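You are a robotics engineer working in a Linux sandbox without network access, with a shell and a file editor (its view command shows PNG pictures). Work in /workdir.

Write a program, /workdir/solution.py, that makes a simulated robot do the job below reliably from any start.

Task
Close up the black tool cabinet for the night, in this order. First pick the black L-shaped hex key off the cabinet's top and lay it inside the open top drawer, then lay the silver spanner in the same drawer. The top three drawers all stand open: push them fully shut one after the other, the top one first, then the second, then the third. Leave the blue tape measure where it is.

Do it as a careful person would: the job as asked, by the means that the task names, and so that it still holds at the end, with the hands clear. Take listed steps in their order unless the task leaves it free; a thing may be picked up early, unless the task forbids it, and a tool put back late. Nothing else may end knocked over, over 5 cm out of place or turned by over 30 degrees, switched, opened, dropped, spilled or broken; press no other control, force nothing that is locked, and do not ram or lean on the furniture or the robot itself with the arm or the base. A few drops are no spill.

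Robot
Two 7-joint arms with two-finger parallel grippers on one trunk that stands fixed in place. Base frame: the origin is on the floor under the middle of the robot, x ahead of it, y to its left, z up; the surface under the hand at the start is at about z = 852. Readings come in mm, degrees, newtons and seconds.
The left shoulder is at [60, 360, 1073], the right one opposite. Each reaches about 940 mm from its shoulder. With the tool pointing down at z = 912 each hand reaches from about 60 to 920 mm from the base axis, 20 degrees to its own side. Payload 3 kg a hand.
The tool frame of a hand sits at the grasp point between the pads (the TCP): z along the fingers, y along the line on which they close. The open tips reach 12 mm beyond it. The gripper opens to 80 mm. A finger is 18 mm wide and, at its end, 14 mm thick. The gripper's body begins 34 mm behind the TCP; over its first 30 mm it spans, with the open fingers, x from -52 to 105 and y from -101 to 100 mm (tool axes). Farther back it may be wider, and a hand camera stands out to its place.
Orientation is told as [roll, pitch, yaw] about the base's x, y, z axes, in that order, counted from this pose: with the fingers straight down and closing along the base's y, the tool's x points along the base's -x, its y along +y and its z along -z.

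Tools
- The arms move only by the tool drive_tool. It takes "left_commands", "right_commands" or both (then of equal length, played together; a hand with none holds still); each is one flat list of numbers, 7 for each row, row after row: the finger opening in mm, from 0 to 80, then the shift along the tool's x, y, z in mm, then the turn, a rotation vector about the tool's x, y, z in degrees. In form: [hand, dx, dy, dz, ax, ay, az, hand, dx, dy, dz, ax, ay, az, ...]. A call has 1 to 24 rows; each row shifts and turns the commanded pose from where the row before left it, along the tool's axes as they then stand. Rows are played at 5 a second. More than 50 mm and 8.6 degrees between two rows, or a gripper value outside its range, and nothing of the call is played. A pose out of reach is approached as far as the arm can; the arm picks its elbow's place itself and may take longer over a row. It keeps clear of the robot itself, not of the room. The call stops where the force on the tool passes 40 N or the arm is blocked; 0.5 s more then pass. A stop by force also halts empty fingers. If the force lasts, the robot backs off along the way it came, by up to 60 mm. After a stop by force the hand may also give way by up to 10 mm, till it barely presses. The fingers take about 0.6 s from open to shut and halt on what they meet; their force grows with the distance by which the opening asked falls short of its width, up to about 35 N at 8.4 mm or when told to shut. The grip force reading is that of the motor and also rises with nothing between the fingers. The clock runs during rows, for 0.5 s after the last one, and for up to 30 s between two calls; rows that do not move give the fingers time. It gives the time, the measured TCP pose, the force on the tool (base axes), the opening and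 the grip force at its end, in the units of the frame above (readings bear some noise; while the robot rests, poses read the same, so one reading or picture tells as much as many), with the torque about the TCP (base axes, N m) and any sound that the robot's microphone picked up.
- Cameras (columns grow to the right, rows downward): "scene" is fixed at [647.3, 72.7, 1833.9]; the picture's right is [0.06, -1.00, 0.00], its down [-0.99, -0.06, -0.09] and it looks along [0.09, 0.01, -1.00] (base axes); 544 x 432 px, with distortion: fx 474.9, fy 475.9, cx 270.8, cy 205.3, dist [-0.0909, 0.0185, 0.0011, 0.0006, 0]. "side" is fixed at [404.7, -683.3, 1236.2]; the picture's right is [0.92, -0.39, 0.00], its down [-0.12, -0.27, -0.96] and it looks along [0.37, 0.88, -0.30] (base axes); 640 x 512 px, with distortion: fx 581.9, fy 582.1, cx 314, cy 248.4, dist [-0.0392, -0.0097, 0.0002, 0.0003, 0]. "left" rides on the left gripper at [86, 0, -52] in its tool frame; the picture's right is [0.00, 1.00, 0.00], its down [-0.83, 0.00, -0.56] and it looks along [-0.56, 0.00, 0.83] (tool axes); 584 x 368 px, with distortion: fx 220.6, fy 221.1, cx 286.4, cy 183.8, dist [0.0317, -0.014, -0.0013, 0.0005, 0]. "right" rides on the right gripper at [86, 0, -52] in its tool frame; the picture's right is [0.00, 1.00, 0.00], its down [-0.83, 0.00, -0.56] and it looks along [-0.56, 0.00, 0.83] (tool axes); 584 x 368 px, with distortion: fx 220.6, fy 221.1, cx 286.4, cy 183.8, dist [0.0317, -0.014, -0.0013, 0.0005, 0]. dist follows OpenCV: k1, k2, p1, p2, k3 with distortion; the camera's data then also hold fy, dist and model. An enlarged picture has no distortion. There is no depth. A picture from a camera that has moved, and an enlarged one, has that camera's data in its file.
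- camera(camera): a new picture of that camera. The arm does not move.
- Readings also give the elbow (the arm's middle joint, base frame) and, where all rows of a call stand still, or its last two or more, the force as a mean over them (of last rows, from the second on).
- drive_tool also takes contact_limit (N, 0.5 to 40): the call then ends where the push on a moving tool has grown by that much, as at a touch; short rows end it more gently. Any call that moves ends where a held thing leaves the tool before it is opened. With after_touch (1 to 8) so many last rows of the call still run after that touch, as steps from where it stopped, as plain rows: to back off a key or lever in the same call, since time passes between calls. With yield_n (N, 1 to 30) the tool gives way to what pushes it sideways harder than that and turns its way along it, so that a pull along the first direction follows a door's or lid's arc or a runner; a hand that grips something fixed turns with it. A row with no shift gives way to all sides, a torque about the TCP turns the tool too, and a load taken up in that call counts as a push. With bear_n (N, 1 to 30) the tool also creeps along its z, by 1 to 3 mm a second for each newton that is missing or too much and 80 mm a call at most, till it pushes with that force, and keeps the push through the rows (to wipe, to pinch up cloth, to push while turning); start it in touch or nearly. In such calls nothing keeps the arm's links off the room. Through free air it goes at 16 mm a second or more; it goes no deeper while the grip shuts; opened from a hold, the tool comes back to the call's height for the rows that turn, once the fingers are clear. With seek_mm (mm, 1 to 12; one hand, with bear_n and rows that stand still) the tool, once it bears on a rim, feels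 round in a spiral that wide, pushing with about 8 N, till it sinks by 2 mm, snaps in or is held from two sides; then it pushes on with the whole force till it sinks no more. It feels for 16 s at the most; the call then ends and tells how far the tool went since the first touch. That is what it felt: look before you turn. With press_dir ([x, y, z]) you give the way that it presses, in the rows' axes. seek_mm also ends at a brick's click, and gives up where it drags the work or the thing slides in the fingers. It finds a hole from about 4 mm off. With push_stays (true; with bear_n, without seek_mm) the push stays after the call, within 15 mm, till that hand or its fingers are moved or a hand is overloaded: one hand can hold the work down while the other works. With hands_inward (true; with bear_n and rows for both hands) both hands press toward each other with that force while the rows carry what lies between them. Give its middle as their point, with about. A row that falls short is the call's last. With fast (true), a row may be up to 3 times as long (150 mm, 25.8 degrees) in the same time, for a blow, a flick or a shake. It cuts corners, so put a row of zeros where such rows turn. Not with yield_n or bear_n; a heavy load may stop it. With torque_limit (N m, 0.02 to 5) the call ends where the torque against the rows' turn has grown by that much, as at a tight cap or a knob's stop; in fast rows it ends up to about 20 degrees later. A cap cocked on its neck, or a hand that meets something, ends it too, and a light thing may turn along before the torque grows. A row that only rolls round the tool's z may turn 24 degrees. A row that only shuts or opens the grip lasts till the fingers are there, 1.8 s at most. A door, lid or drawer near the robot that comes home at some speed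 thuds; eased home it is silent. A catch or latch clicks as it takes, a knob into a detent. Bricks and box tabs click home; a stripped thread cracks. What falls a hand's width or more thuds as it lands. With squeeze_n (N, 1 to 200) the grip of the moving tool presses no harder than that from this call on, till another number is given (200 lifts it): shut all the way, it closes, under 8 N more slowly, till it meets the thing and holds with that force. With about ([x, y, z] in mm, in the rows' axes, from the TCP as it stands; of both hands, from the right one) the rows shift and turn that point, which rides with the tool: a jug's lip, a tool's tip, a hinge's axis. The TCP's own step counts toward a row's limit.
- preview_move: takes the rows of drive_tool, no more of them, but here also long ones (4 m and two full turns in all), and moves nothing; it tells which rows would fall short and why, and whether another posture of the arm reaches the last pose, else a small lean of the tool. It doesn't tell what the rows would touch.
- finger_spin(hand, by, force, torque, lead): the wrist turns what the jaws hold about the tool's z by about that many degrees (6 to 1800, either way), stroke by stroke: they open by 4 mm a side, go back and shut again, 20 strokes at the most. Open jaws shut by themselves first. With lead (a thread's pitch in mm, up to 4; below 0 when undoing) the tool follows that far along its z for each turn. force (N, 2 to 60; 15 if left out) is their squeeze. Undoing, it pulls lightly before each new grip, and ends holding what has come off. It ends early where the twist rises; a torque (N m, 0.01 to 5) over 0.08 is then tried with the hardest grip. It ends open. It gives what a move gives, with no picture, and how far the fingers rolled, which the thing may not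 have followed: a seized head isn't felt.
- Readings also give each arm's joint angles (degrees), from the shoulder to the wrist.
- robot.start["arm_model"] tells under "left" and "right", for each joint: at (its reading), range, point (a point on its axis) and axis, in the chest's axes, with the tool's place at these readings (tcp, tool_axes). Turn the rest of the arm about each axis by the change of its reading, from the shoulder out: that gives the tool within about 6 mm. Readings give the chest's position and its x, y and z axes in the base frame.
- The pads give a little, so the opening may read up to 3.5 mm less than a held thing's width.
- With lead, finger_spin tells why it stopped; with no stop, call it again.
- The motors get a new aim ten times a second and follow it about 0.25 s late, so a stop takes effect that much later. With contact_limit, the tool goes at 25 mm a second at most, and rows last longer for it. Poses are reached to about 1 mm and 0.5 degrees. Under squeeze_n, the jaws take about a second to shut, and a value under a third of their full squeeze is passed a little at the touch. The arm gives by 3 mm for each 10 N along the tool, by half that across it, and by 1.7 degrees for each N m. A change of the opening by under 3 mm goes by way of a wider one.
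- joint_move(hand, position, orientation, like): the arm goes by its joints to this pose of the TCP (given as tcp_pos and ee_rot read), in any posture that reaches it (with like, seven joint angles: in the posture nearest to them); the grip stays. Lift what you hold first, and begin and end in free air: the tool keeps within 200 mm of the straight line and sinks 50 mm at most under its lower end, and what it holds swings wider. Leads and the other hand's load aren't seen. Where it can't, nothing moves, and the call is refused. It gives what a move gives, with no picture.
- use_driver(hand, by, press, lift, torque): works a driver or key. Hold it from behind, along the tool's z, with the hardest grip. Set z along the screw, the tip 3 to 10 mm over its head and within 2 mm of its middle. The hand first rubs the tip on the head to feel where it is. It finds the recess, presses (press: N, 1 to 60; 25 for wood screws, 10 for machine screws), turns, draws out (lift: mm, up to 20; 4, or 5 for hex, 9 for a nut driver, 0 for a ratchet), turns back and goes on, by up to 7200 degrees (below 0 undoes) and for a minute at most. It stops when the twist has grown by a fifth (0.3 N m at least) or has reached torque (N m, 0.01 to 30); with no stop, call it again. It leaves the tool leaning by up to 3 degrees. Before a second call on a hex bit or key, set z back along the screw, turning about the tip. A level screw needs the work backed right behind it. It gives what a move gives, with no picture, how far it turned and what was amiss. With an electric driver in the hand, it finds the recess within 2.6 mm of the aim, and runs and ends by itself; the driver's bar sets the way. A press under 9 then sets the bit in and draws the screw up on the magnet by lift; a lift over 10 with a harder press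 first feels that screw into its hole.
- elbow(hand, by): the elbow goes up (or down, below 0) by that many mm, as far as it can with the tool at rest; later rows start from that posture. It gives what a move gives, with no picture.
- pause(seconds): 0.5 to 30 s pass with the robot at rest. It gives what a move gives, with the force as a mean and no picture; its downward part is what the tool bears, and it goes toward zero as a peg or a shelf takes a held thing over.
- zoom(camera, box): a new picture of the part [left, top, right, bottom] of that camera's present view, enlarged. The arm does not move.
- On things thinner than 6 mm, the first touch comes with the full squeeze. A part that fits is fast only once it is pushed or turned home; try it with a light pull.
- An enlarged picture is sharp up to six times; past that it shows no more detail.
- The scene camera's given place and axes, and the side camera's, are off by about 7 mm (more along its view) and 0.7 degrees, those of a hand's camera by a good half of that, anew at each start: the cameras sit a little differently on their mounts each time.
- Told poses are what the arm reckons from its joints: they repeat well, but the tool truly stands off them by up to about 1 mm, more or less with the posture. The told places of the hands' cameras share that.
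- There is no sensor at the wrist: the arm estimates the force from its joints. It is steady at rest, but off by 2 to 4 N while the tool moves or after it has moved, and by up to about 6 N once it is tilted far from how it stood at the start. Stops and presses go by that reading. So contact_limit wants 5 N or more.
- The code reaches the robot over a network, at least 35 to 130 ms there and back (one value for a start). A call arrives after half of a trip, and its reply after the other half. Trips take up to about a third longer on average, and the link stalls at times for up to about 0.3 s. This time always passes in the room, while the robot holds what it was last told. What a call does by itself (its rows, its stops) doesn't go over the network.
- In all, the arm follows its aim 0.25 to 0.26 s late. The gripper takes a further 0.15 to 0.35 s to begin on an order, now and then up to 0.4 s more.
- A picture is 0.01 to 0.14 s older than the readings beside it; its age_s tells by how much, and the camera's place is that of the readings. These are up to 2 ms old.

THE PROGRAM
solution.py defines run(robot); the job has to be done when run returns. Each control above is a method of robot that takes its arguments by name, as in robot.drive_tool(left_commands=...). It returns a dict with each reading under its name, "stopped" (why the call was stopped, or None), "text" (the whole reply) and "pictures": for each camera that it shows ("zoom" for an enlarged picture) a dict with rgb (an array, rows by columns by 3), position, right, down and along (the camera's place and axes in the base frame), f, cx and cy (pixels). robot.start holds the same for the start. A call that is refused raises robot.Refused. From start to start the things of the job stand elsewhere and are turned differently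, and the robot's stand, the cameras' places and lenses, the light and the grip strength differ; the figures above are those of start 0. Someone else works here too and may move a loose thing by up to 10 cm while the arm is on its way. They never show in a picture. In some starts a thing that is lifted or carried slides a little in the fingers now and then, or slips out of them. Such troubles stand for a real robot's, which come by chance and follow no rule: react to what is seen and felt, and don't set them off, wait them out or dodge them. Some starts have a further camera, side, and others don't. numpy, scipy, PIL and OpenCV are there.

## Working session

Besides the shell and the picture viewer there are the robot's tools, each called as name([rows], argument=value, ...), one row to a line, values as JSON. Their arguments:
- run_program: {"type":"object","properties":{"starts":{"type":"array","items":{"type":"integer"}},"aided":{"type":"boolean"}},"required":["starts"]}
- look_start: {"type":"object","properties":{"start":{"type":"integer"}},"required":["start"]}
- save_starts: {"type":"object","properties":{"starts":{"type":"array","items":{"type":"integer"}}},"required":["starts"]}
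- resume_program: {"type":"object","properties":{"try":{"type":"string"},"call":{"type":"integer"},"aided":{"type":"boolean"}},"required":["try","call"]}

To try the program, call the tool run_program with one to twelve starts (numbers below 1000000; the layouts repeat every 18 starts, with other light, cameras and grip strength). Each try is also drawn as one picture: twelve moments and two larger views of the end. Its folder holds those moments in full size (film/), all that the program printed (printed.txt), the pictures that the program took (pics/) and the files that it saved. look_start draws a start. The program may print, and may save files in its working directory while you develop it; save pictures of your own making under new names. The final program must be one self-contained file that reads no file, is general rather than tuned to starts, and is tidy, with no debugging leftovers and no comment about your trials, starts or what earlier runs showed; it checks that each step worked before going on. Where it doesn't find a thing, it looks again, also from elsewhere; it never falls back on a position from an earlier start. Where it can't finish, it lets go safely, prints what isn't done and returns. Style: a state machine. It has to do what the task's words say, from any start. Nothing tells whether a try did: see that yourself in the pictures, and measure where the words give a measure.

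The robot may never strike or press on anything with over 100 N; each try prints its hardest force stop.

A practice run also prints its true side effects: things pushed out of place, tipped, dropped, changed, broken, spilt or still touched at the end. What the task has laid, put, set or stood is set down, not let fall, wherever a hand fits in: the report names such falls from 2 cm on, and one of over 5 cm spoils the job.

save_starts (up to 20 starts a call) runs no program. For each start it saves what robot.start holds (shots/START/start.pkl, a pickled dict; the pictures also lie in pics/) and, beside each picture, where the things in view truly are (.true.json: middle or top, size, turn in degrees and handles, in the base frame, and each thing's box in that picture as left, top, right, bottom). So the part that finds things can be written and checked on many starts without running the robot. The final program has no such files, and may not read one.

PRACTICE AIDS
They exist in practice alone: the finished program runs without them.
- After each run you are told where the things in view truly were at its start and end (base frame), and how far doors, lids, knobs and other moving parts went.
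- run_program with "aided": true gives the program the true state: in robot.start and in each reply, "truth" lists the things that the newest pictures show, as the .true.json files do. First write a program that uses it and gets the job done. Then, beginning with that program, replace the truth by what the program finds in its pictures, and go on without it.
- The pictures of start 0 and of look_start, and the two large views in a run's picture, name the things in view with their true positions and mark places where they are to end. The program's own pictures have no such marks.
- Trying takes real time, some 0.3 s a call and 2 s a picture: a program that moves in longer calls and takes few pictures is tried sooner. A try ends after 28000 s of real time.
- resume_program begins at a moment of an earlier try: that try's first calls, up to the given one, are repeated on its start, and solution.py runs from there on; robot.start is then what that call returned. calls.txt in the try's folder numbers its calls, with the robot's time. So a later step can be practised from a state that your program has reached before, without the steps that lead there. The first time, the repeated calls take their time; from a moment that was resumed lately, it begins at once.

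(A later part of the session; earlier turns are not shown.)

```bash
cd /workdir/dev && cat src/30_view.py src/32_survey.py
```

```text
# ---------------------------------------------------------------- pictures

FINGER_HULL = np.array([(x, y, z) for x in (-11.0, 11.0) for y, z in ((-1, 13), (15, 13), (-1, -7), (33, -24), (40, -40), (8, -40))])
FINGER_EDGES = np.array([[(9.0, 8.9, 7.6), (9.0, 9.0, -4.3)], [(6.1, 7.7, -5.2), (-7.5, 8.0, -5.0)],
                         [(9.0, 13.7, -4.2), (9.0, 13.6, 7.7)], [(10.0, 24.5, -21.1), (10.0, 15.5, -7.8)],
                         [(-10.0, 8.9, -6.1), (-10.0, 13.8, -15.7)]])


def cut(start, end, length=40.0):
    """A straight edge in short pieces, each with its two ends."""
    stops = np.linspace(start, end, max(1, int(np.linalg.norm(np.subtract(end, start)[:3]) / length)) + 1)
    return np.stack([stops[:-1], stops[1:]], axis=1)


class View:
    """One picture with its camera's data. The mount is that camera's error: a shift and a turn in its own axes."""

    def __init__(self, camera, picture, mount):
        self.camera, self.mount = camera, mount
        self.rgb = np.asarray(picture["rgb"], np.float32)
        self.grey = self.rgb.mean(axis=2)
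        self.free = np.pad(np.ones(np.subtract(self.grey.shape, 4), np.float32), 2)
        self.position = np.array(picture["position"], float)
        self.axes = np.array([picture[name] for name in ("right", "down", "along")], float)
        self.focal = np.array([picture["f"], picture.get("fy", picture["f"])])
        self.centre = np.array([picture["cx"], picture["cy"]])
        self.lens = np.zeros(5) if picture.get("dist") is None else np.array(picture["dist"], float)
        self.fingers = np.empty((0, 2, 3))

    def project(self, points, mount=None):
        """The pixels of points in the base frame; far off the picture for those that the lens can't see."""
        mount = self.mount if mount is None else mount
        local = ((points - self.position) @ self.axes.T - mount[:3]) @ Rotation.from_rotvec(mount[3:], degrees=True).as_matrix()
        x, y = (local[..., i] / np.maximum(local[..., 2], 1e-3) for i in (0, 1))
        k1, k2, p1, p2, _ = self.lens
        r2 = np.minimum(x * x + y * y, 3.0)
        x, y = np.clip(x, -9.0, 9.0), np.clip(y, -9.0, 9.0)
        radial = 1.0 + k1 * r2 + k2 * r2 * r2 + 2.0 * (p1 * y + p2 * x) * (r2 < 3.0)
        return self.centre + self.focal * np.stack([x * radial + p2 * r2, y * radial + p1 * r2], axis=-1)

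    def outline(self, points, margin):
        """A mask of the hull of some points, widened by a few pixels."""
        mask = np.zeros_like(self.free)
        points = points[(points - self.position) @ self.axes[2] > 10.0]
        if len(points):
            hull = cv2.convexHull(np.round(self.project(points)).astype(np.int32))
            cv2.fillConvexPoly(mask, hull, 1.0)
            cv2.polylines(mask, [hull], True, 1.0, 2 * margin + 1)
        return mask

    def show_fingers(self, position, axes, gap):
        """Note where the camera's own fingers are: they hide things, and when wide open their edges are landmarks."""
        for side in (-1.0, 1.0):
            self.free *= 1.0 - self.outline(position + ((FINGER_HULL + (0.0, gap / 2, 0.0)) * (1.0, side, 1.0)) @ axes.T, 3)
        if gap > 70.0:
            edges = np.concatenate([cut(*edge, 4.0) for edge in FINGER_EDGES + (0.0, gap / 2, 0.0)])
            self.fingers = position + np.r_[edges[:, ::-1], edges * (1.0, -1.0, 1.0)] @ axes.T

    def without(self, cabinet, things):
        """The same view with these things masked out."""
        view = copy.copy(self)
        for part in (part for thing in things for part in thing.corners().reshape(-1, 8, 3)):
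            view.free = view.free * (1.0 - self.outline(cabinet.to_base(part), 3))
        return view

    def hide(self, spheres):
        """Mask out parts of the robot."""
        depths = (spheres[:, :3] - self.position) @ self.axes[2]
        for pixel, depth, radius in zip(self.project(spheres[:, :3]), depths, spheres[:, 3]):
            if depth > radius:
                slant = np.hypot(1.0, np.linalg.norm((pixel - self.centre) / self.focal))
                cv2.circle(self.free, np.round(pixel).astype(int).tolist(), int(self.focal[0] * min(slant, 2.0) * (radius + 12.0) / depth), 0.0, -1)


def sample(image, pixels):
    pixels = np.asarray(pixels, np.float32)
    return cv2.remap(image, pixels.reshape(len(pixels), -1, 2), None, cv2.INTER_LINEAR).reshape(pixels.shape[:-1] + image.shape[2:])


class Chart:
    """A square of a level plane, cut into cells; its rows are counted along the first axis."""

    def __init__(self, middle, reach, cell):
        self.middle, self.cell, self.half = np.asarray(middle, float), cell, int(reach / cell)
        steps = np.arange(-self.half, self.half + 1) * cell
        self.places = self.middle + np.stack(np.meshgrid(steps, steps, indexing="ij"), axis=-1)

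    def points(self, z):
        return np.dstack([self.places, np.full(self.places.shape[:2], z)])

    def slopes(self, layer, known, blur, most):
        """A layer's gradient per mm, cut off at a given size, and zero where the layer isn't known."""
        known = (known > 0.99).astype(np.float32)
        smooth = cv2.GaussianBlur(layer * known, (0, 0), blur) / (cv2.GaussianBlur(known, (0, 0), blur) + 1e-6)
        slopes = np.dstack(np.gradient(smooth, self.cell)) * cv2.erode(known, np.ones((3, 3)))[..., None]
        return (slopes * most / np.maximum(np.linalg.norm(slopes, axis=2, keepdims=True), most)).astype(np.float32)

    def turned(self, layer, yaw):
        """The layer with its rows counted along another direction."""
        return cv2.warpAffine(layer, cv2.getRotationMatrix2D((self.half, self.half), -yaw, 1.0), layer.shape[:2])

    def turned_slopes(self, slopes, yaw):
        along, across = cv2.split(self.turned(slopes, yaw))
        c, s = float(np.cos(np.radians(yaw))), float(np.sin(np.radians(yaw)))
        return c * along + s * across, c * across - s * along

    def mean(self, layer, x0, x1, y0, y1):
        """For each cell, the layer's mean over a rectangle placed from that cell."""
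        size = [2 * round(abs(high - low) / self.cell / 2) + 1 for low, high in ((y0, y1), (x0, x1))]
        return self.offset(cv2.blur(layer, size, borderType=cv2.BORDER_CONSTANT), (x0 + x1) / 2, (y0 + y1) / 2)

    def offset(self, layer, x, y):
        """For each cell, the layer's value so far from it."""
        return cv2.warpAffine(layer, np.array([[1.0, 0.0, -y / self.cell], [0.0, 1.0, -x / self.cell]]), layer.shape)

    def peak(self, layer, yaw):
        """The highest value of a turned layer, and its place."""
        index = np.unravel_index(layer.argmax(), layer.shape)
        return float(layer[index]), self.middle + turn((np.array(index) - self.half) * self.cell, yaw)


def search_cabinet(view):
    """The cabinet's rough place in a picture from above: a dark top with a drawer before it. Gives (score, cabinet)."""
    chart, light = Chart((600.0, 0.0), 1150.0, 6.0), np.log(cv2.GaussianBlur(view.grey, (0, 0), 1.0) + 8.0)
    top, low = (view.project(chart.points(z)) for z in (RIM_Z, HANDLE_Z - 5.0))
    top_slopes, low_slopes = (chart.slopes(sample(light, pixels), sample(view.free, pixels), 0.9, 0.025) / 0.025 for pixels in (top, low))
    darkest = np.percentile(light[view.free > 0.5], 20)
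    dark = ((1.0 - np.clip((sample(light, top) - darkest - 0.25) / 0.12, 0.0, 4.0)) * sample(view.free, top)).astype(np.float32)
    best = (-np.inf, None)
    for yaw in np.arange(-90.0, 91.0, 1.5):
        (along, across), (low_along, low_across) = (chart.turned_slopes(slopes, yaw) for slopes in (top_slopes, low_slopes))
        handle = chart.mean(-low_along, 0.0, 0.0, -HALF_HANDLE, HALF_HANDLE)
        score = (chart.mean(along, DEPTH, DEPTH, -HALF_WIDTH, HALF_WIDTH)
                 + 0.5 * chart.mean(along, RIM, RIM, -HALF_DRAWER, HALF_DRAWER)
                 + cv2.dilate(handle, np.ones((75, 1)), anchor=(0, 74))
                 + 2.0 * chart.mean(chart.turned(dark, yaw), 10.0, DEPTH - 10.0, 10.0 - HALF_WIDTH, HALF_WIDTH - 10.0))
        for side in (-1, 1):
            score += side * (0.8 * chart.mean(across, 0.0, DEPTH, side * HALF_WIDTH, side * HALF_WIDTH)
                             + 0.3 * chart.mean(low_across, -100.0, 0.0, side * HALF_DRAWER, side * HALF_DRAWER))
            score -= 0.2 * chart.mean(along, 0.0, 0.0, side * (HALF_WIDTH - 25.0), side * HALF_WIDTH)
        value, at = chart.peak(score, yaw)
        if value > best[0]:
            best = value, Cabinet(at, yaw)
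    return best


def measure_opening(view, cabinet, index):
    """How far a drawer is out, from where its dark inside ends at the bright handle; 0 if no inside shows, None if it is hidden."""
    eye, z = cabinet.from_base(view.position), HANDLE_Z + 4.0 - index * DRAWER_STEP
    overhangs = [(0.0, RIM_Z)] + [(-HANDLE, HANDLE_Z - upper * DRAWER_STEP - down) for upper in range(index) for down in (0.0, LIP)]
    covered = max(0.0, *((eye[0] - a) * (eye[2] - z) / (eye[2] - height) - eye[0] for a, height in overhangs))
    outs = np.arange(covered + 12.0, 460.0)
    pixels = view.project(cabinet.to_base(np.stack(np.broadcast_arrays(-outs[:, None], np.arange(-280.0, 281.0, 5.0), z), axis=-1)))
    seen = sample(view.free, pixels) > 0.99
    light = np.ma.median(np.ma.array(sample(view.grey, pixels) + 8.0, mask=~seen), axis=1).filled(np.nan)
    light[seen.sum(axis=1) < 15] = np.nan
    if light[0] > 2.4 * np.percentile(view.grey + 8.0, 10):
        return 0.0
    for i in range(len(outs) - 32):
        if np.isnan(light[i:i + 9]).any():
            break
        if light[i + 8] > 1.7 * light[i]:
            return outs[i + np.nanargmax(light[i + 2:i + 31] - light[i:i + 29])] + 1.0 + HANDLE_ROOT
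    return None


class Survey:
    """Fits the cabinet's place, its top drawer's opening and the cameras' mounts to the edges in the pictures."""

    SPREAD = np.array([80.0, 80.0, 6.0, 80.0, 4.0, 4.0, 9.0, 0.45, 0.45, 0.45] + [2.5, 2.5, 5.0, 0.25, 0.25, 0.25] * 2)
    MOUNTS = {"scene": slice(4, 10), "left": slice(10, 16), "right": slice(16, 22)}
    BLEED = 0.27                          # pixels by which a bright side spreads into a dark one

    def __init__(self):
        self.state, self.guess, self.doubt, self.marks = np.zeros(22), np.zeros(22), self.SPREAD, []

    def mount(self, camera):
        return self.state[self.MOUNTS[camera]]

    def begin(self, cabinet):
        self.guess[:4] = *cabinet.at, cabinet.yaw, cabinet.out[0]
        self.state[:], self.marks = self.guess, []

    def cabinet(self):
        """The cabinet as fitted; the lower drawers, which the top one hides, are taken to be as far out."""
        return Cabinet(self.state[:2].copy(), self.state[2], [self.state[3]] * 3)

    def edges(self, view, with_drawer):
        """The cabinet's edges in sight, in pieces that have their brighter side to the right.

        A point's fourth number tells whether it moves with the drawer, and its fifth whether the edge
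        is plain enough to be measured; the others only help to tell the plain ones from their neighbours.
        """
        eye, out, lines = self.cabinet().from_base(view.position), self.state[3], []
        middle = np.array([DEPTH / 2, 0.0, 0.0, 0.0, 0.0])
        for facing in (0.0, 90.0, 180.0, 270.0):
            reach, half = (HALF_WIDTH, DEPTH / 2) if facing % 180.0 else (DEPTH / 2, HALF_WIDTH)
            inside = reach - RIM - turn(eye - middle[:3], -facing)[0]
            band = view.focal[0] * (RIM_Z - TOP_Z) * inside / (inside ** 2 + (eye[2] - TOP_Z) ** 2)
            from_afar = view.camera == "scene"
            ridges = [(reach - RIM - 0.7, TOP_Z, -1.0, 1.0)] if band > 2.5 else []
            if band > 2.5 or (from_afar and band > 0.5):
                ridges.append((reach - RIM, RIM_Z - 1.0, 1.0, 0.0))
            if facing != 180.0 and inside > 0.0:
                ridges.append((reach - 0.5, RIM_Z - 1.5, 1.0, float(from_afar and band <= 2.5)))
            if facing == 180.0 and from_afar and inside < -90.0:
                ridges.append((reach - 0.5, RIM_Z - 1.5, -1.0, 1.0))
            lines += [middle + turn([(x, end * way * (half - 20.0), z, 0.0, plain) for end in (-1, 1)], facing)
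                      for x, z, way, plain in ridges]
        inner = -10.0 - max(eye[0], 0.0) * (RIM_Z - WALL_Z) / (eye[2] - RIM_Z)
        if with_drawer and inner > 70.0 - out:
            lines += [[(a, side * HALF_DRAWER, WALL_Z, 0.0, 1.0) for a in (inner, 30.0 - out)[::side]]
                      for side in (-1, 1) if side * eye[1] < HALF_DRAWER - 15.0]
        if with_drawer and inner > 10.0 - out and (view.camera == "scene" or eye[0] > PANEL - out):
            ridges = [(HANDLE_ROOT, PANEL_Z, 1.0), (PANEL - 3.0, PANEL_Z, 0.0)] if eye[0] > PANEL - out else [(HANDLE_ROOT, HANDLE_Z, 1.0)]
            lines += [[(a, b, z, 1.0, plain) for b in (290.0, -290.0)] for a, z, plain in ridges]
        return np.concatenate([cut(*line) for line in lines])

    @staticmethod
    def placed(points, state):
        """Points in the base frame; those of the fingers, which have three numbers, are so already."""
        if points.shape[-1] == 3:
            return points
        return turn(points[..., :3] - points[..., 3:4] * (state[3], 0.0, 0.0), state[2]) + (*state[:2], 0.0)

    def across(self, view, points, normals):
        """Where points lie in the picture, measured along their normals, and how that changes with the state."""
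        def at(state):
            return (view.project(self.placed(points, state), state[self.MOUNTS[view.camera]]) * normals).sum(axis=1)

        here, rates = at(self.state), np.zeros((len(points), len(self.state)))
        for i in np.r_[0:4, self.MOUNTS[view.camera]]:
            rates[:, i] = (at(self.state + 0.01 * np.eye(len(self.state))[i]) - here) / 0.01
        return here, rates

    def match(self, view, pieces, ranges):
        """Mark edges in a picture, near where the best of all changes of the state within the ranges puts them."""
        on_cabinet, ends, rows = pieces.shape[-1] > 3, self.placed(pieces, self.state), np.arange(len(pieces))
        pixels = view.project(ends[:, :1] + np.linspace(0.05, 0.95, 10)[:, None] * np.diff(ends, axis=1))
        runs = pixels[:, -1] - pixels[:, 0]
        normals, offsets = unit(np.c_[-runs[:, 1], runs[:, 0]] + 1e-9), np.arange(-80, 81) / 2
        grid = pixels[:, :, None] + offsets[:, None] * normals[:, None, None]
        profile = cv2.GaussianBlur(sample(view.grey, grid).mean(axis=1), (7, 1), 1.2) + 8.0
        free = cv2.erode(sample(view.free if on_cabinet else np.ones_like(view.free), grid).min(axis=1), np.ones((1, 9))) > 0.99
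        slope = np.gradient(profile, axis=1) * free * (np.linalg.norm(runs, axis=1) > 3.0)[:, None]
        support = cv2.GaussianBlur(np.clip(slope / np.sqrt(profile), -0.2, 1.2).astype(np.float32), (13, 1), 2.0)
        here, rates = self.across(view, pieces.mean(axis=1), normals)
        changes = np.stack(np.meshgrid(*(np.linspace(-reach, reach, count) for reach, count in ranges.values())), axis=-1)
        tried = np.clip(np.round(2.0 * changes.reshape(-1, len(ranges)) @ rates[:, list(ranges)].T).astype(np.int16) + 80, 6, 154)
        window = tried[support[rows, tried].sum(axis=1).argmax()][:, None] + np.arange(-5, 6)
        peak = window[rows, slope[rows[:, None], window].argmax(axis=1)]
        before, top, after = (slope[rows, peak + step] for step in (-1, 0, 1))
        found = (top > 0.035 * profile[rows, peak]) & (top > before) & (top >= after) & (np.minimum(before, after) > 0.0)
        if on_cabinet:
            found &= pieces[:, 0, 4] > 0.5
        target = here + self.BLEED + offsets[peak] + 0.25 * (before - after) / np.minimum(before - 2.0 * top + after, -1e-6)
        spread = np.hypot(0.6, (7.0 if view.camera == "scene" else 2.0) * np.linalg.norm(rates[:, :2], axis=1))
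        if found.any():
            self.marks.append((view, *(each[found] for each in (pieces.mean(axis=1), normals, target, spread))))

    def solve(self):
        """Fit the state to all marks, heeding stray ones less and less."""
        if not self.marks:
            return
        here, rates, target, spread = (np.concatenate(part) for part in zip(*((*self.across(*mark[:3]), *mark[3:]) for mark in self.marks)))
        weights = spread ** -2.0
        for tolerance in (6.0, 3.0, 1.5, 1.0, 0.7, 0.7, 0.7):
            system = rates.T @ (weights[:, None] * rates) + np.diag(self.SPREAD ** -2.0)
            change = np.linalg.solve(system, rates.T @ (weights * (target - here)) + (self.guess - self.state) / self.SPREAD ** 2)
            weights = spread ** -2.0 / (1.0 + ((target - here - rates @ change) / (tolerance * spread)) ** 2) ** 2
        self.state += change
        self.doubt = np.sqrt(np.diag(np.linalg.inv(system)))

    def add(self, view, leeway, with_drawer=False):
        """Take in a picture in which the cabinet may be off by the leeway."""
        first, kept = self.MOUNTS[view.camera].start, len(self.marks)
        for share in (1.0, 0.2):
            del self.marks[kept:]
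            if len(view.fingers):
                self.match(view, view.fingers, {i: (3.5 * share * max(self.doubt[i], 0.4), 21) for i in range(first, first + 3)})
                if share == 1.0:
                    self.solve()
            count = 2 * int(np.clip(leeway * share / 3.0, 3.0, 11.0)) + 1
            ranges = {0: (leeway * share, count), 1: (leeway * share, count), 2: (0.06 * leeway * share, 7)}
            if with_drawer:
                ranges[3] = (min(leeway, 20.0) * share, 11)
            if view.camera == "scene":
                ranges[first + 2] = (20.0 * share, 5)
            self.match(view, self.edges(view, with_drawer), ranges)
            self.solve()
```

```bash
cd /workdir/dev && cat src/34_things.py src/40_rig.py src/45_eyes.py
```

```text
class Stencil:
    """How a flat thing looks from above: strokes (x0, y0, x1, y1, radius) less holes.

    It is brighter or darker than the ground by the given contrast at least. A dark bar may
    have a shining top facet, which is filled in up to the given width.
    """

    def __init__(self, shape, strokes, holes, contrast, facet=0, mirrors=(1.0,)):
        self.shape, self.tone, self.least, self.facet, self.mirrors = shape, np.sign(contrast), abs(contrast), facet, mirrors
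        points = np.stack(np.meshgrid(np.arange(-100.0, 115.0), np.arange(-50.0, 51.0)), axis=-1).reshape(-1, 2)
        distances = np.array([self.distance(points, stroke) for stroke in strokes])
        outside = np.max([distances.min(axis=0), *(-self.distance(points, hole) for hole in holes)], axis=0)
        near = outside < 6.0
        self.points, self.inside, zones = points[near], outside[near] < 0.0, distances.argmin(axis=0)[near]
        self.weights = np.where(self.inside, 1.0 / self.inside.sum(), -1.0 / (~self.inside).sum())
        x0, y0, x1, y1, _ = np.array(strokes)[zones].T
        left = (x1 - x0) * (self.points[:, 1] - y0) > (y1 - y0) * (self.points[:, 0] - x0)
        self.bodies = [(zones == zone) & self.inside for zone in range(len(strokes))]
        self.flanks = [[flank for side in (left, ~left) if (flank := (zones == zone) & ~self.inside & side).any()]
                       for zone in range(len(strokes))]

    @staticmethod
    def distance(points, stroke):
        offsets, run = points - stroke[:2], np.subtract(stroke[2:4], stroke[:2])
        share = np.clip(offsets @ run / max(run @ run, 1.0), 0.0, 1.0)
        return np.linalg.norm(offsets - share[:, None] * run, axis=1) - stroke[4]

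    def layers(self, view, cabinet, chart, z):
        """A surface's tones, counted upward toward the thing's own, and which of its cells are in sight."""
        points = chart.points(z + 5.0)
        pixels = view.project(cabinet.to_base(points))
        known = ((sample(view.free, pixels) > 0.99) & cabinet.shows(points, cabinet.from_base(view.position))).astype(np.float32)
        tones = float(self.tone) * np.log(sample(cv2.GaussianBlur(view.grey, (0, 0), 0.7), pixels) / 30.0 + 0.2)
        tones = np.where(known > 0.0, tones, cv2.blur(tones * known, (61, 61)) / (cv2.blur(known, (61, 61)) + 1e-3))
        if self.facet:
            disc = cv2.getStructuringElement(cv2.MORPH_ELLIPSE, (self.facet, self.facet))
            tones = cv2.morphologyEx(cv2.GaussianBlur(tones, (0, 0), 0.7), cv2.MORPH_CLOSE, disc)
        return tones, known

    def relief(self, tones, known):
        """By how much each cell stands out from the ground round it."""
        ground = cv2.medianBlur(np.clip(55.0 * tones + 128.5, 0.0, 255.0).astype(np.uint8), 35 if self.facet else 51)
        return np.clip(tones - (ground.astype(np.float32) - 128.0) / 55.0, 0.0, 6.0 * self.least) * known

    def candidates(self, chart, relief, z):
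        """The few places where the stencil fits best on a coarse grid."""
        coarse, half, found = cv2.pyrDown(relief), 50, []
        for mirror, yaw in itertools.product(self.mirrors, np.arange(0.0, 360.0, 5.0)):
            cells = np.round(turn((self.points - self.shape.balance) * (1.0, mirror), yaw) / (2.0 * chart.cell)).astype(int) + half
            kernel = np.zeros((2 * half + 1, 2 * half + 1), np.float32)
            np.add.at(kernel, tuple(cells.T), self.weights)
            fit = cv2.filter2D(coarse, -1, kernel, borderType=cv2.BORDER_CONSTANT)
            row, column = np.unravel_index(fit.argmax(), fit.shape)
            at = chart.places[2 * row, 2 * column] - turn(np.multiply(self.shape.balance, (1.0, mirror)), yaw)
            found.append(Thing(self.shape, at, yaw, z, mirror, float(fit.max())))
        best = []
        for thing in sorted(found, key=lambda each: -each.score):
            if len(best) < 6 and all(thing.apart(other) > 20.0 for other in best):
                best.append(thing)
        return best

    def under(self, chart, layer, thing):
        """A layer's values at the stencil's points."""
        return sample(layer, ((thing.spot(self.points) - chart.places[0, 0]) / chart.cell)[None, :, ::-1])[0]

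    def contrasts(self, chart, tones, known, thing):
        """How well each stroke in sight stands out from both its sides; 1 is just credible."""
        tones, seen = self.under(chart, tones, thing), self.under(chart, known, thing) > 0.9
        return [6.0 * np.tanh((tones[body & seen].mean() - max(tones[flank & seen].mean() for flank in flanks)) / (6.0 * self.least))
                for body, flanks in zip(self.bodies, self.flanks)
                if seen[body].mean() > 0.4 and all(seen[flank].mean() > 0.2 for flank in flanks)]

    def settle(self, chart, relief, known, rough):
        """Fit a candidate closely."""
        def changed(change):
            return rough.moved(rough.middle, change[:2], change[2])

        def misfit(change):
            return 1e-3 * self.least * (change @ change) - self.under(chart, relief, changed(change)) @ weights

        weights = self.weights * self.under(chart, known, rough)
        return changed(minimize(misfit, np.zeros(3), method="Nelder-Mead",
                                options={"initial_simplex": np.r_[[[-0.5] * 3], 2.0 * np.eye(3)], "xatol": 0.1, "fatol": 1.0}).x)

    def find(self, view, cabinet, z, middle, reach):
        """The best match on a surface round a place, or None. It is scored by its faintest stroke above all."""
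        chart, matches = Chart(middle, reach, 1.0), []
        tones, known = self.layers(view, cabinet, chart, z)
        relief = self.relief(tones, known)
        for rough in self.candidates(chart, relief, z) if known.sum() > 2000.0 else ():
            thing = self.settle(chart, relief, known, rough)
            contrasts = self.contrasts(chart, tones, known, thing)
            share = len(contrasts) / len(self.bodies)
            if share > 0.6 and cabinet.has_room_for(thing):
                thing.score = share ** 1.5 * (min(contrasts) + np.mean(contrasts)) / 2
                matches.append(thing)
        return max(matches, key=lambda thing: thing.score, default=None)

    def has_left(self, view, cabinet, thing):
        """Whether a picture shows that the thing no longer lies where it did."""
        chart = Chart(thing.middle, 125.0, 1.0)
        contrasts = self.contrasts(chart, *self.layers(view, cabinet, chart, thing.z), thing)
        return bool(contrasts) and np.mean(contrasts) < 0.7


STENCILS = {
    KEY: Stencil(KEY, ((0, 0, 50, 0, 4.8), (50, 0, 100, 0, 4.8), (0, 8, 0, 36, 4.8)), (), -0.09, facet=9, mirrors=(1.0, -1.0)),
    SPANNER: Stencil(SPANNER, ((-76, 0, -76, 0, 11.0), (-64, 0, -4, 0, 5.8), (-4, 0, 56, 0, 6.8), (73, 0, 73, 0, 15.0)),
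                     ((-76, 0, -76, 0, 6.3), (77, 0, 95, 0, 6.5)), 0.12)}


def draw_tape(chart, z, eye, tape):
    """The tape measure's blue side discs and button, as an eye sees them against a level plane."""
    def drum(*rings):
        angles = np.radians(np.arange(0.0, 360.0, 20.0))
        return [(radius * np.cos(angle) - 2.5, side * y, 33.0 + radius * np.sin(angle)) for radius, y in rings for angle in angles]

    side, image = np.sign(turn(eye[:2] - tape.at, -tape.yaw)[1]), np.zeros(chart.places.shape[:2], np.float32)
    for blue, points in ((1.0, drum((25.5, -15.0), (24.5, -18.0))), (0.0, drum((26.0, -15.0), (32.5, -10.0), (32.5, 10.0), (26.0, 15.0))),
                         (1.0, drum((25.5, 15.0), (24.5, 18.0))), (0.3, drum((14.0, 18.0))),
                         (1.0, [(x, y, height) for x, height in ((13.0, 66.0), (24.0, 66.0), (29.0, 56.0)) for y in (-7.0, 7.0)])):
        points = turn(points, tape.yaw) + (*tape.at, tape.z)
        places = eye[:2] + (points[:, :2] - eye[:2]) * (z - eye[2]) / (points[:, 2:] - eye[2])
        cells = np.round(16.0 * (places - chart.places[0, 0]) / chart.cell).astype(np.int32)
        cv2.fillConvexPoly(image, cv2.convexHull(cells[:, ::-1].copy()), blue, shift=4)
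    return cv2.GaussianBlur(image, (0, 0), 1.2)


def find_tape(view, cabinet):
    """The tape measure on the cabinet's top; a score of 1 is just credible."""
    z, eye, chart = TOP_Z + 45.0, cabinet.from_base(view.position), Chart((DEPTH / 2, 0.0), HALF_WIDTH, 3.0)
    colours = np.log(cv2.GaussianBlur(view.rgb, (0, 0), 0.8) + 12.0)
    blue = colours[..., 2] - (colours[..., 0] + colours[..., 1]) / 2
    pixels = view.project(cabinet.to_base(chart.points(z)))
    known = (sample(view.free, pixels) > 0.99) & (np.abs(chart.places[..., 0] - DEPTH / 2) < DEPTH / 2)
    if known.sum() < 300 or eye[2] < z + 60.0:
        return None
    blue = (np.clip((blue - np.median(sample(blue, pixels)[known]) - 0.12) / 0.25, 0.0, 1.0) * view.free).astype(np.float32)
    mass, at = chart.peak(cv2.blur(sample(blue, pixels) * known, (19, 19)), 0.0)
    if mass < 0.03:
        return None
    tape = Thing(TAPE, at, 0.0)
    for angles in (np.arange(0.0, 360.0, 10.0), np.arange(-20.0, 21.0, 4.0)):
        wide, close, fits = Chart(tape.at, 135.0, 1.5), Chart(tape.at, 99.0, 1.5), []
        seen = sample(blue, view.project(cabinet.to_base(wide.points(z))))
        for yaw in tape.yaw + angles:
            fit = cv2.matchTemplate(seen, draw_tape(close, z, eye, Thing(TAPE, tape.at, yaw)), cv2.TM_CCORR_NORMED)
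            shift = (np.array(np.unravel_index(fit.argmax(), fit.shape)) - wide.half + close.half) * wide.cell
            fits.append(Thing(TAPE, tape.at + shift, yaw, score=float(fit.max()) / 0.6))
        tape = max(fits, key=lambda each: each.score)
    return tape


# ---------------------------------------------------------------- moving

class Rig:
    """The robot's calls, with poses in the cabinet's frame."""

    def __init__(self, robot):
        self.robot = robot
        self.now = dict(robot.start)
        self.opening = {hand: 80.0 for hand in HANDS}
        self.refer_to(Cabinet(np.zeros(2), 0.0))

    def refer_to(self, cabinet):
        self.cabinet = cabinet
        self.arms = {hand: Arm(hand, self.robot.start, cabinet) for hand in HANDS}

    def call(self, name, **arguments):
        reply = getattr(self.robot, name)(**arguments)
        self.now.update(reply)
        return reply

    def rest(self, seconds=0.5):
        self.call("pause", seconds=seconds)

    def frame(self, hand):
        """The measured TCP and tool axes in the base frame."""
        turned = Rotation.from_euler("xyz", self.now[f"{hand}_ee_rot"], degrees=True)
        return np.array(self.now[f"{hand}_tcp_pos"], float), turned.as_matrix() @ TOOL_DOWN

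    def pose(self, hand):
        position, axes = self.frame(hand)
        yaw, pitch = np.degrees([np.arctan2(-axes[0, 1], axes[1, 1]), np.arctan2(axes[2, 0], -axes[2, 2])])
        pose = np.array([*self.cabinet.from_base(position), yaw - self.cabinet.yaw, pitch])
        return self.arms[hand].unwound(pose, self.joints(hand)[6])

    def joints(self, hand):
        return np.array(self.now[f"{hand}_joint angles"], float)

    def gap(self, hand):
        return self.now[f"{hand}_finger_gap"]

    def force(self, hand):
        return turn(self.now[f"{hand}_wrist_force"], -self.cabinet.yaw)

    def spheres(self, hand):
        """The whole arm as it stands, in the base frame."""
        spheres = np.r_[self.arms[hand].links(self.joints(hand)), carried(np.r_[BODY, finger_spheres(self.gap(hand))], self.pose(hand))]
        return np.c_[self.cabinet.to_base(spheres[:, :3]), spheres[:, 3]]

    def rows(self, hand, poses):
        position, axes = self.frame(hand)
        rows = []
        for pose in poses:
            to_position, to_axes = self.cabinet.to_base(pose[:3]), turn(tool_axes(pose).T, self.cabinet.yaw).T
            rows.append([self.opening[hand], *((to_position - position) @ axes),
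                         *Rotation.from_matrix(axes.T @ to_axes).as_rotvec(degrees=True)])
            position, axes = to_position, to_axes
        return np.array(rows)

    def reaches(self, hand, waypoints):
        """Whether the robot itself expects to get along this way."""
        for step in (120.0, 250.0, 2000.0):
            rows = self.rows(hand, between([self.pose(hand), *waypoints], step, step / 4))
            if len(rows) <= 24:
                break
        try:
            reply = self.robot.preview_move(**{f"{hand}_commands": rows.ravel().tolist()})
        except self.robot.Refused:
            return True
        return "fall short" not in reply["text"]

    def follow(self, hand, poses, **options):
        """Drive through the poses, one a row; tells why it stopped early, else None."""
        rows = self.rows(hand, poses)
        for part in np.array_split(rows, -(-len(rows) // 24)):
            stopped = self.call("drive_tool", **{f"{hand}_commands": part.ravel().tolist()}, **options)["stopped"]
            if stopped:
                return stopped
        return None

    def move(self, hand, waypoints, step=35.0, turn_step=7.0, **options):
        return self.follow(hand, between([self.pose(hand), *waypoints], step, turn_step), **options)

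    def swing(self, hand, pose, swivel):
        """Go to a nearby pose by the joints, which settles where the elbow is."""
        joints = self.arms[hand].posture(pose, swivel)
        if joints is not None:
            axes = turn(tool_axes(pose).T, self.cabinet.yaw).T
            try:
                return self.call("joint_move", hand=hand, position=self.cabinet.to_base(pose[:3]).tolist(), like=joints.tolist(),
                                 orientation=Rotation.from_matrix(axes @ TOOL_DOWN).as_euler("xyz", degrees=True).tolist())["stopped"]
            except self.robot.Refused:
                pass
        return self.move(hand, [pose])

    def miss(self, hand, pose):
        """How far the hand is from a pose, a degree counted as 2 mm."""
        error = self.pose(hand) - pose
        return float(np.linalg.norm([*error[:3], 2.0 * wrap(error[3]), 2.0 * error[4]]))

    def trim(self, hand, pose, within=1.8):
        """Let the arm come to rest and take out what it lacks of a pose; False if it is far off."""
        for _ in range(2):
            self.rest()
            if not within < self.miss(hand, pose) < 25.0:
                break
            self.move(hand, [pose], step=4.0, turn_step=2.0)
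        return self.miss(hand, pose) < 4.0

    def grip(self, hand, opening):
        if opening != self.opening[hand]:
            self.opening[hand] = float(opening)
            self.call("drive_tool", **{f"{hand}_commands": [self.opening[hand], 0, 0, 0, 0, 0, 0] * 3})

    def touch_down(self, hand, pose):
        """Lower the hand gently till it touches something; gives its height over the pose then."""
        if not self.move(hand, [shifted(pose, z=4.0)], step=5.0, contact_limit=8.0):
            self.move(hand, [shifted(pose, z=-6.0)], step=0.7, contact_limit=5.0)
        self.rest()
        return self.pose(hand)[2] - pose[2]


class Eyes:
    """Takes pictures and keeps what they showed: the cabinet's place and where the things lie."""

    def __init__(self, rig):
        self.rig, self.survey, self.things = rig, Survey(), {}
        self.scene = self.view("scene", rig.robot.start["pictures"]["scene"])

    def view(self, camera, picture):
        view = View(camera, picture, self.survey.mount(camera))
        for hand in HANDS:
            if hand == camera:
                view.show_fingers(*self.rig.frame(hand), self.rig.gap(hand))
            else:
                view.hide(self.rig.spheres(hand))
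        return view

    def look(self, camera):
        return self.view(camera, self.rig.robot.camera(camera=camera)["pictures"][camera])

    def close_up(self, a0, a1, z):
        """The scene camera's enlarged picture of a stretch of the cabinet, over its whole width."""
        corners = np.array([(a, b, z) for a in (a0, a1) for b in (-HALF_WIDTH, HALF_WIDTH)])
        pixels = np.clip(self.scene.project(self.rig.cabinet.to_base(corners)), 0.0, self.scene.grey.shape[::-1])
        low, high = pixels.min(axis=0).astype(int), pixels.max(axis=0).astype(int)
        if (high - low).min() < 40:
            return self.look("scene")
        return self.view("scene", self.rig.robot.zoom(camera="scene", box=[*low.tolist(), *high.tolist()])["pictures"]["zoom"])

    def measure(self, view, leeway, with_drawer=False):
        """Refine the cabinet's place from a picture."""
        self.survey.add(view.without(self.rig.cabinet, self.things.values()), leeway, with_drawer)
        self.rig.refer_to(self.survey.cabinet())

    def others(self, shape):
        return [thing for thing in self.things.values() if thing.shape is not shape]

    def has_left(self, hand, thing):
        view = self.look(hand).without(self.rig.cabinet, self.others(thing.shape))
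        return STENCILS[thing.shape].has_left(view, self.rig.cabinet, thing)

    def scan(self, view, wanted, z, middle, reach):
        """Search a surface round a place for a thing, and note any others that show; tells whether it is there."""
        cabinet = self.rig.cabinet
        if z == TOP_Z:
            tape, old = find_tape(view, cabinet), self.things.get(TAPE)
            if tape and tape.score > (1.3 if old else 1.0) and (not old or np.linalg.norm(tape.at - old.at) > 30.0):
                self.things[TAPE] = tape
        found = False
        for shape in (SPANNER, KEY):
            old = self.things.get(shape)
            if shape is wanted or not old or old.z == z:
                brighter = [thing for thing in self.others(shape) if thing.shape is not KEY]
                thing = STENCILS[shape].find(view.without(cabinet, brighter), cabinet, z, middle, reach)
                if thing and thing.score > (1.0 if shape is wanted else 1.6):
                    self.things[shape], found = thing, found or shape is wanted
        return found
```

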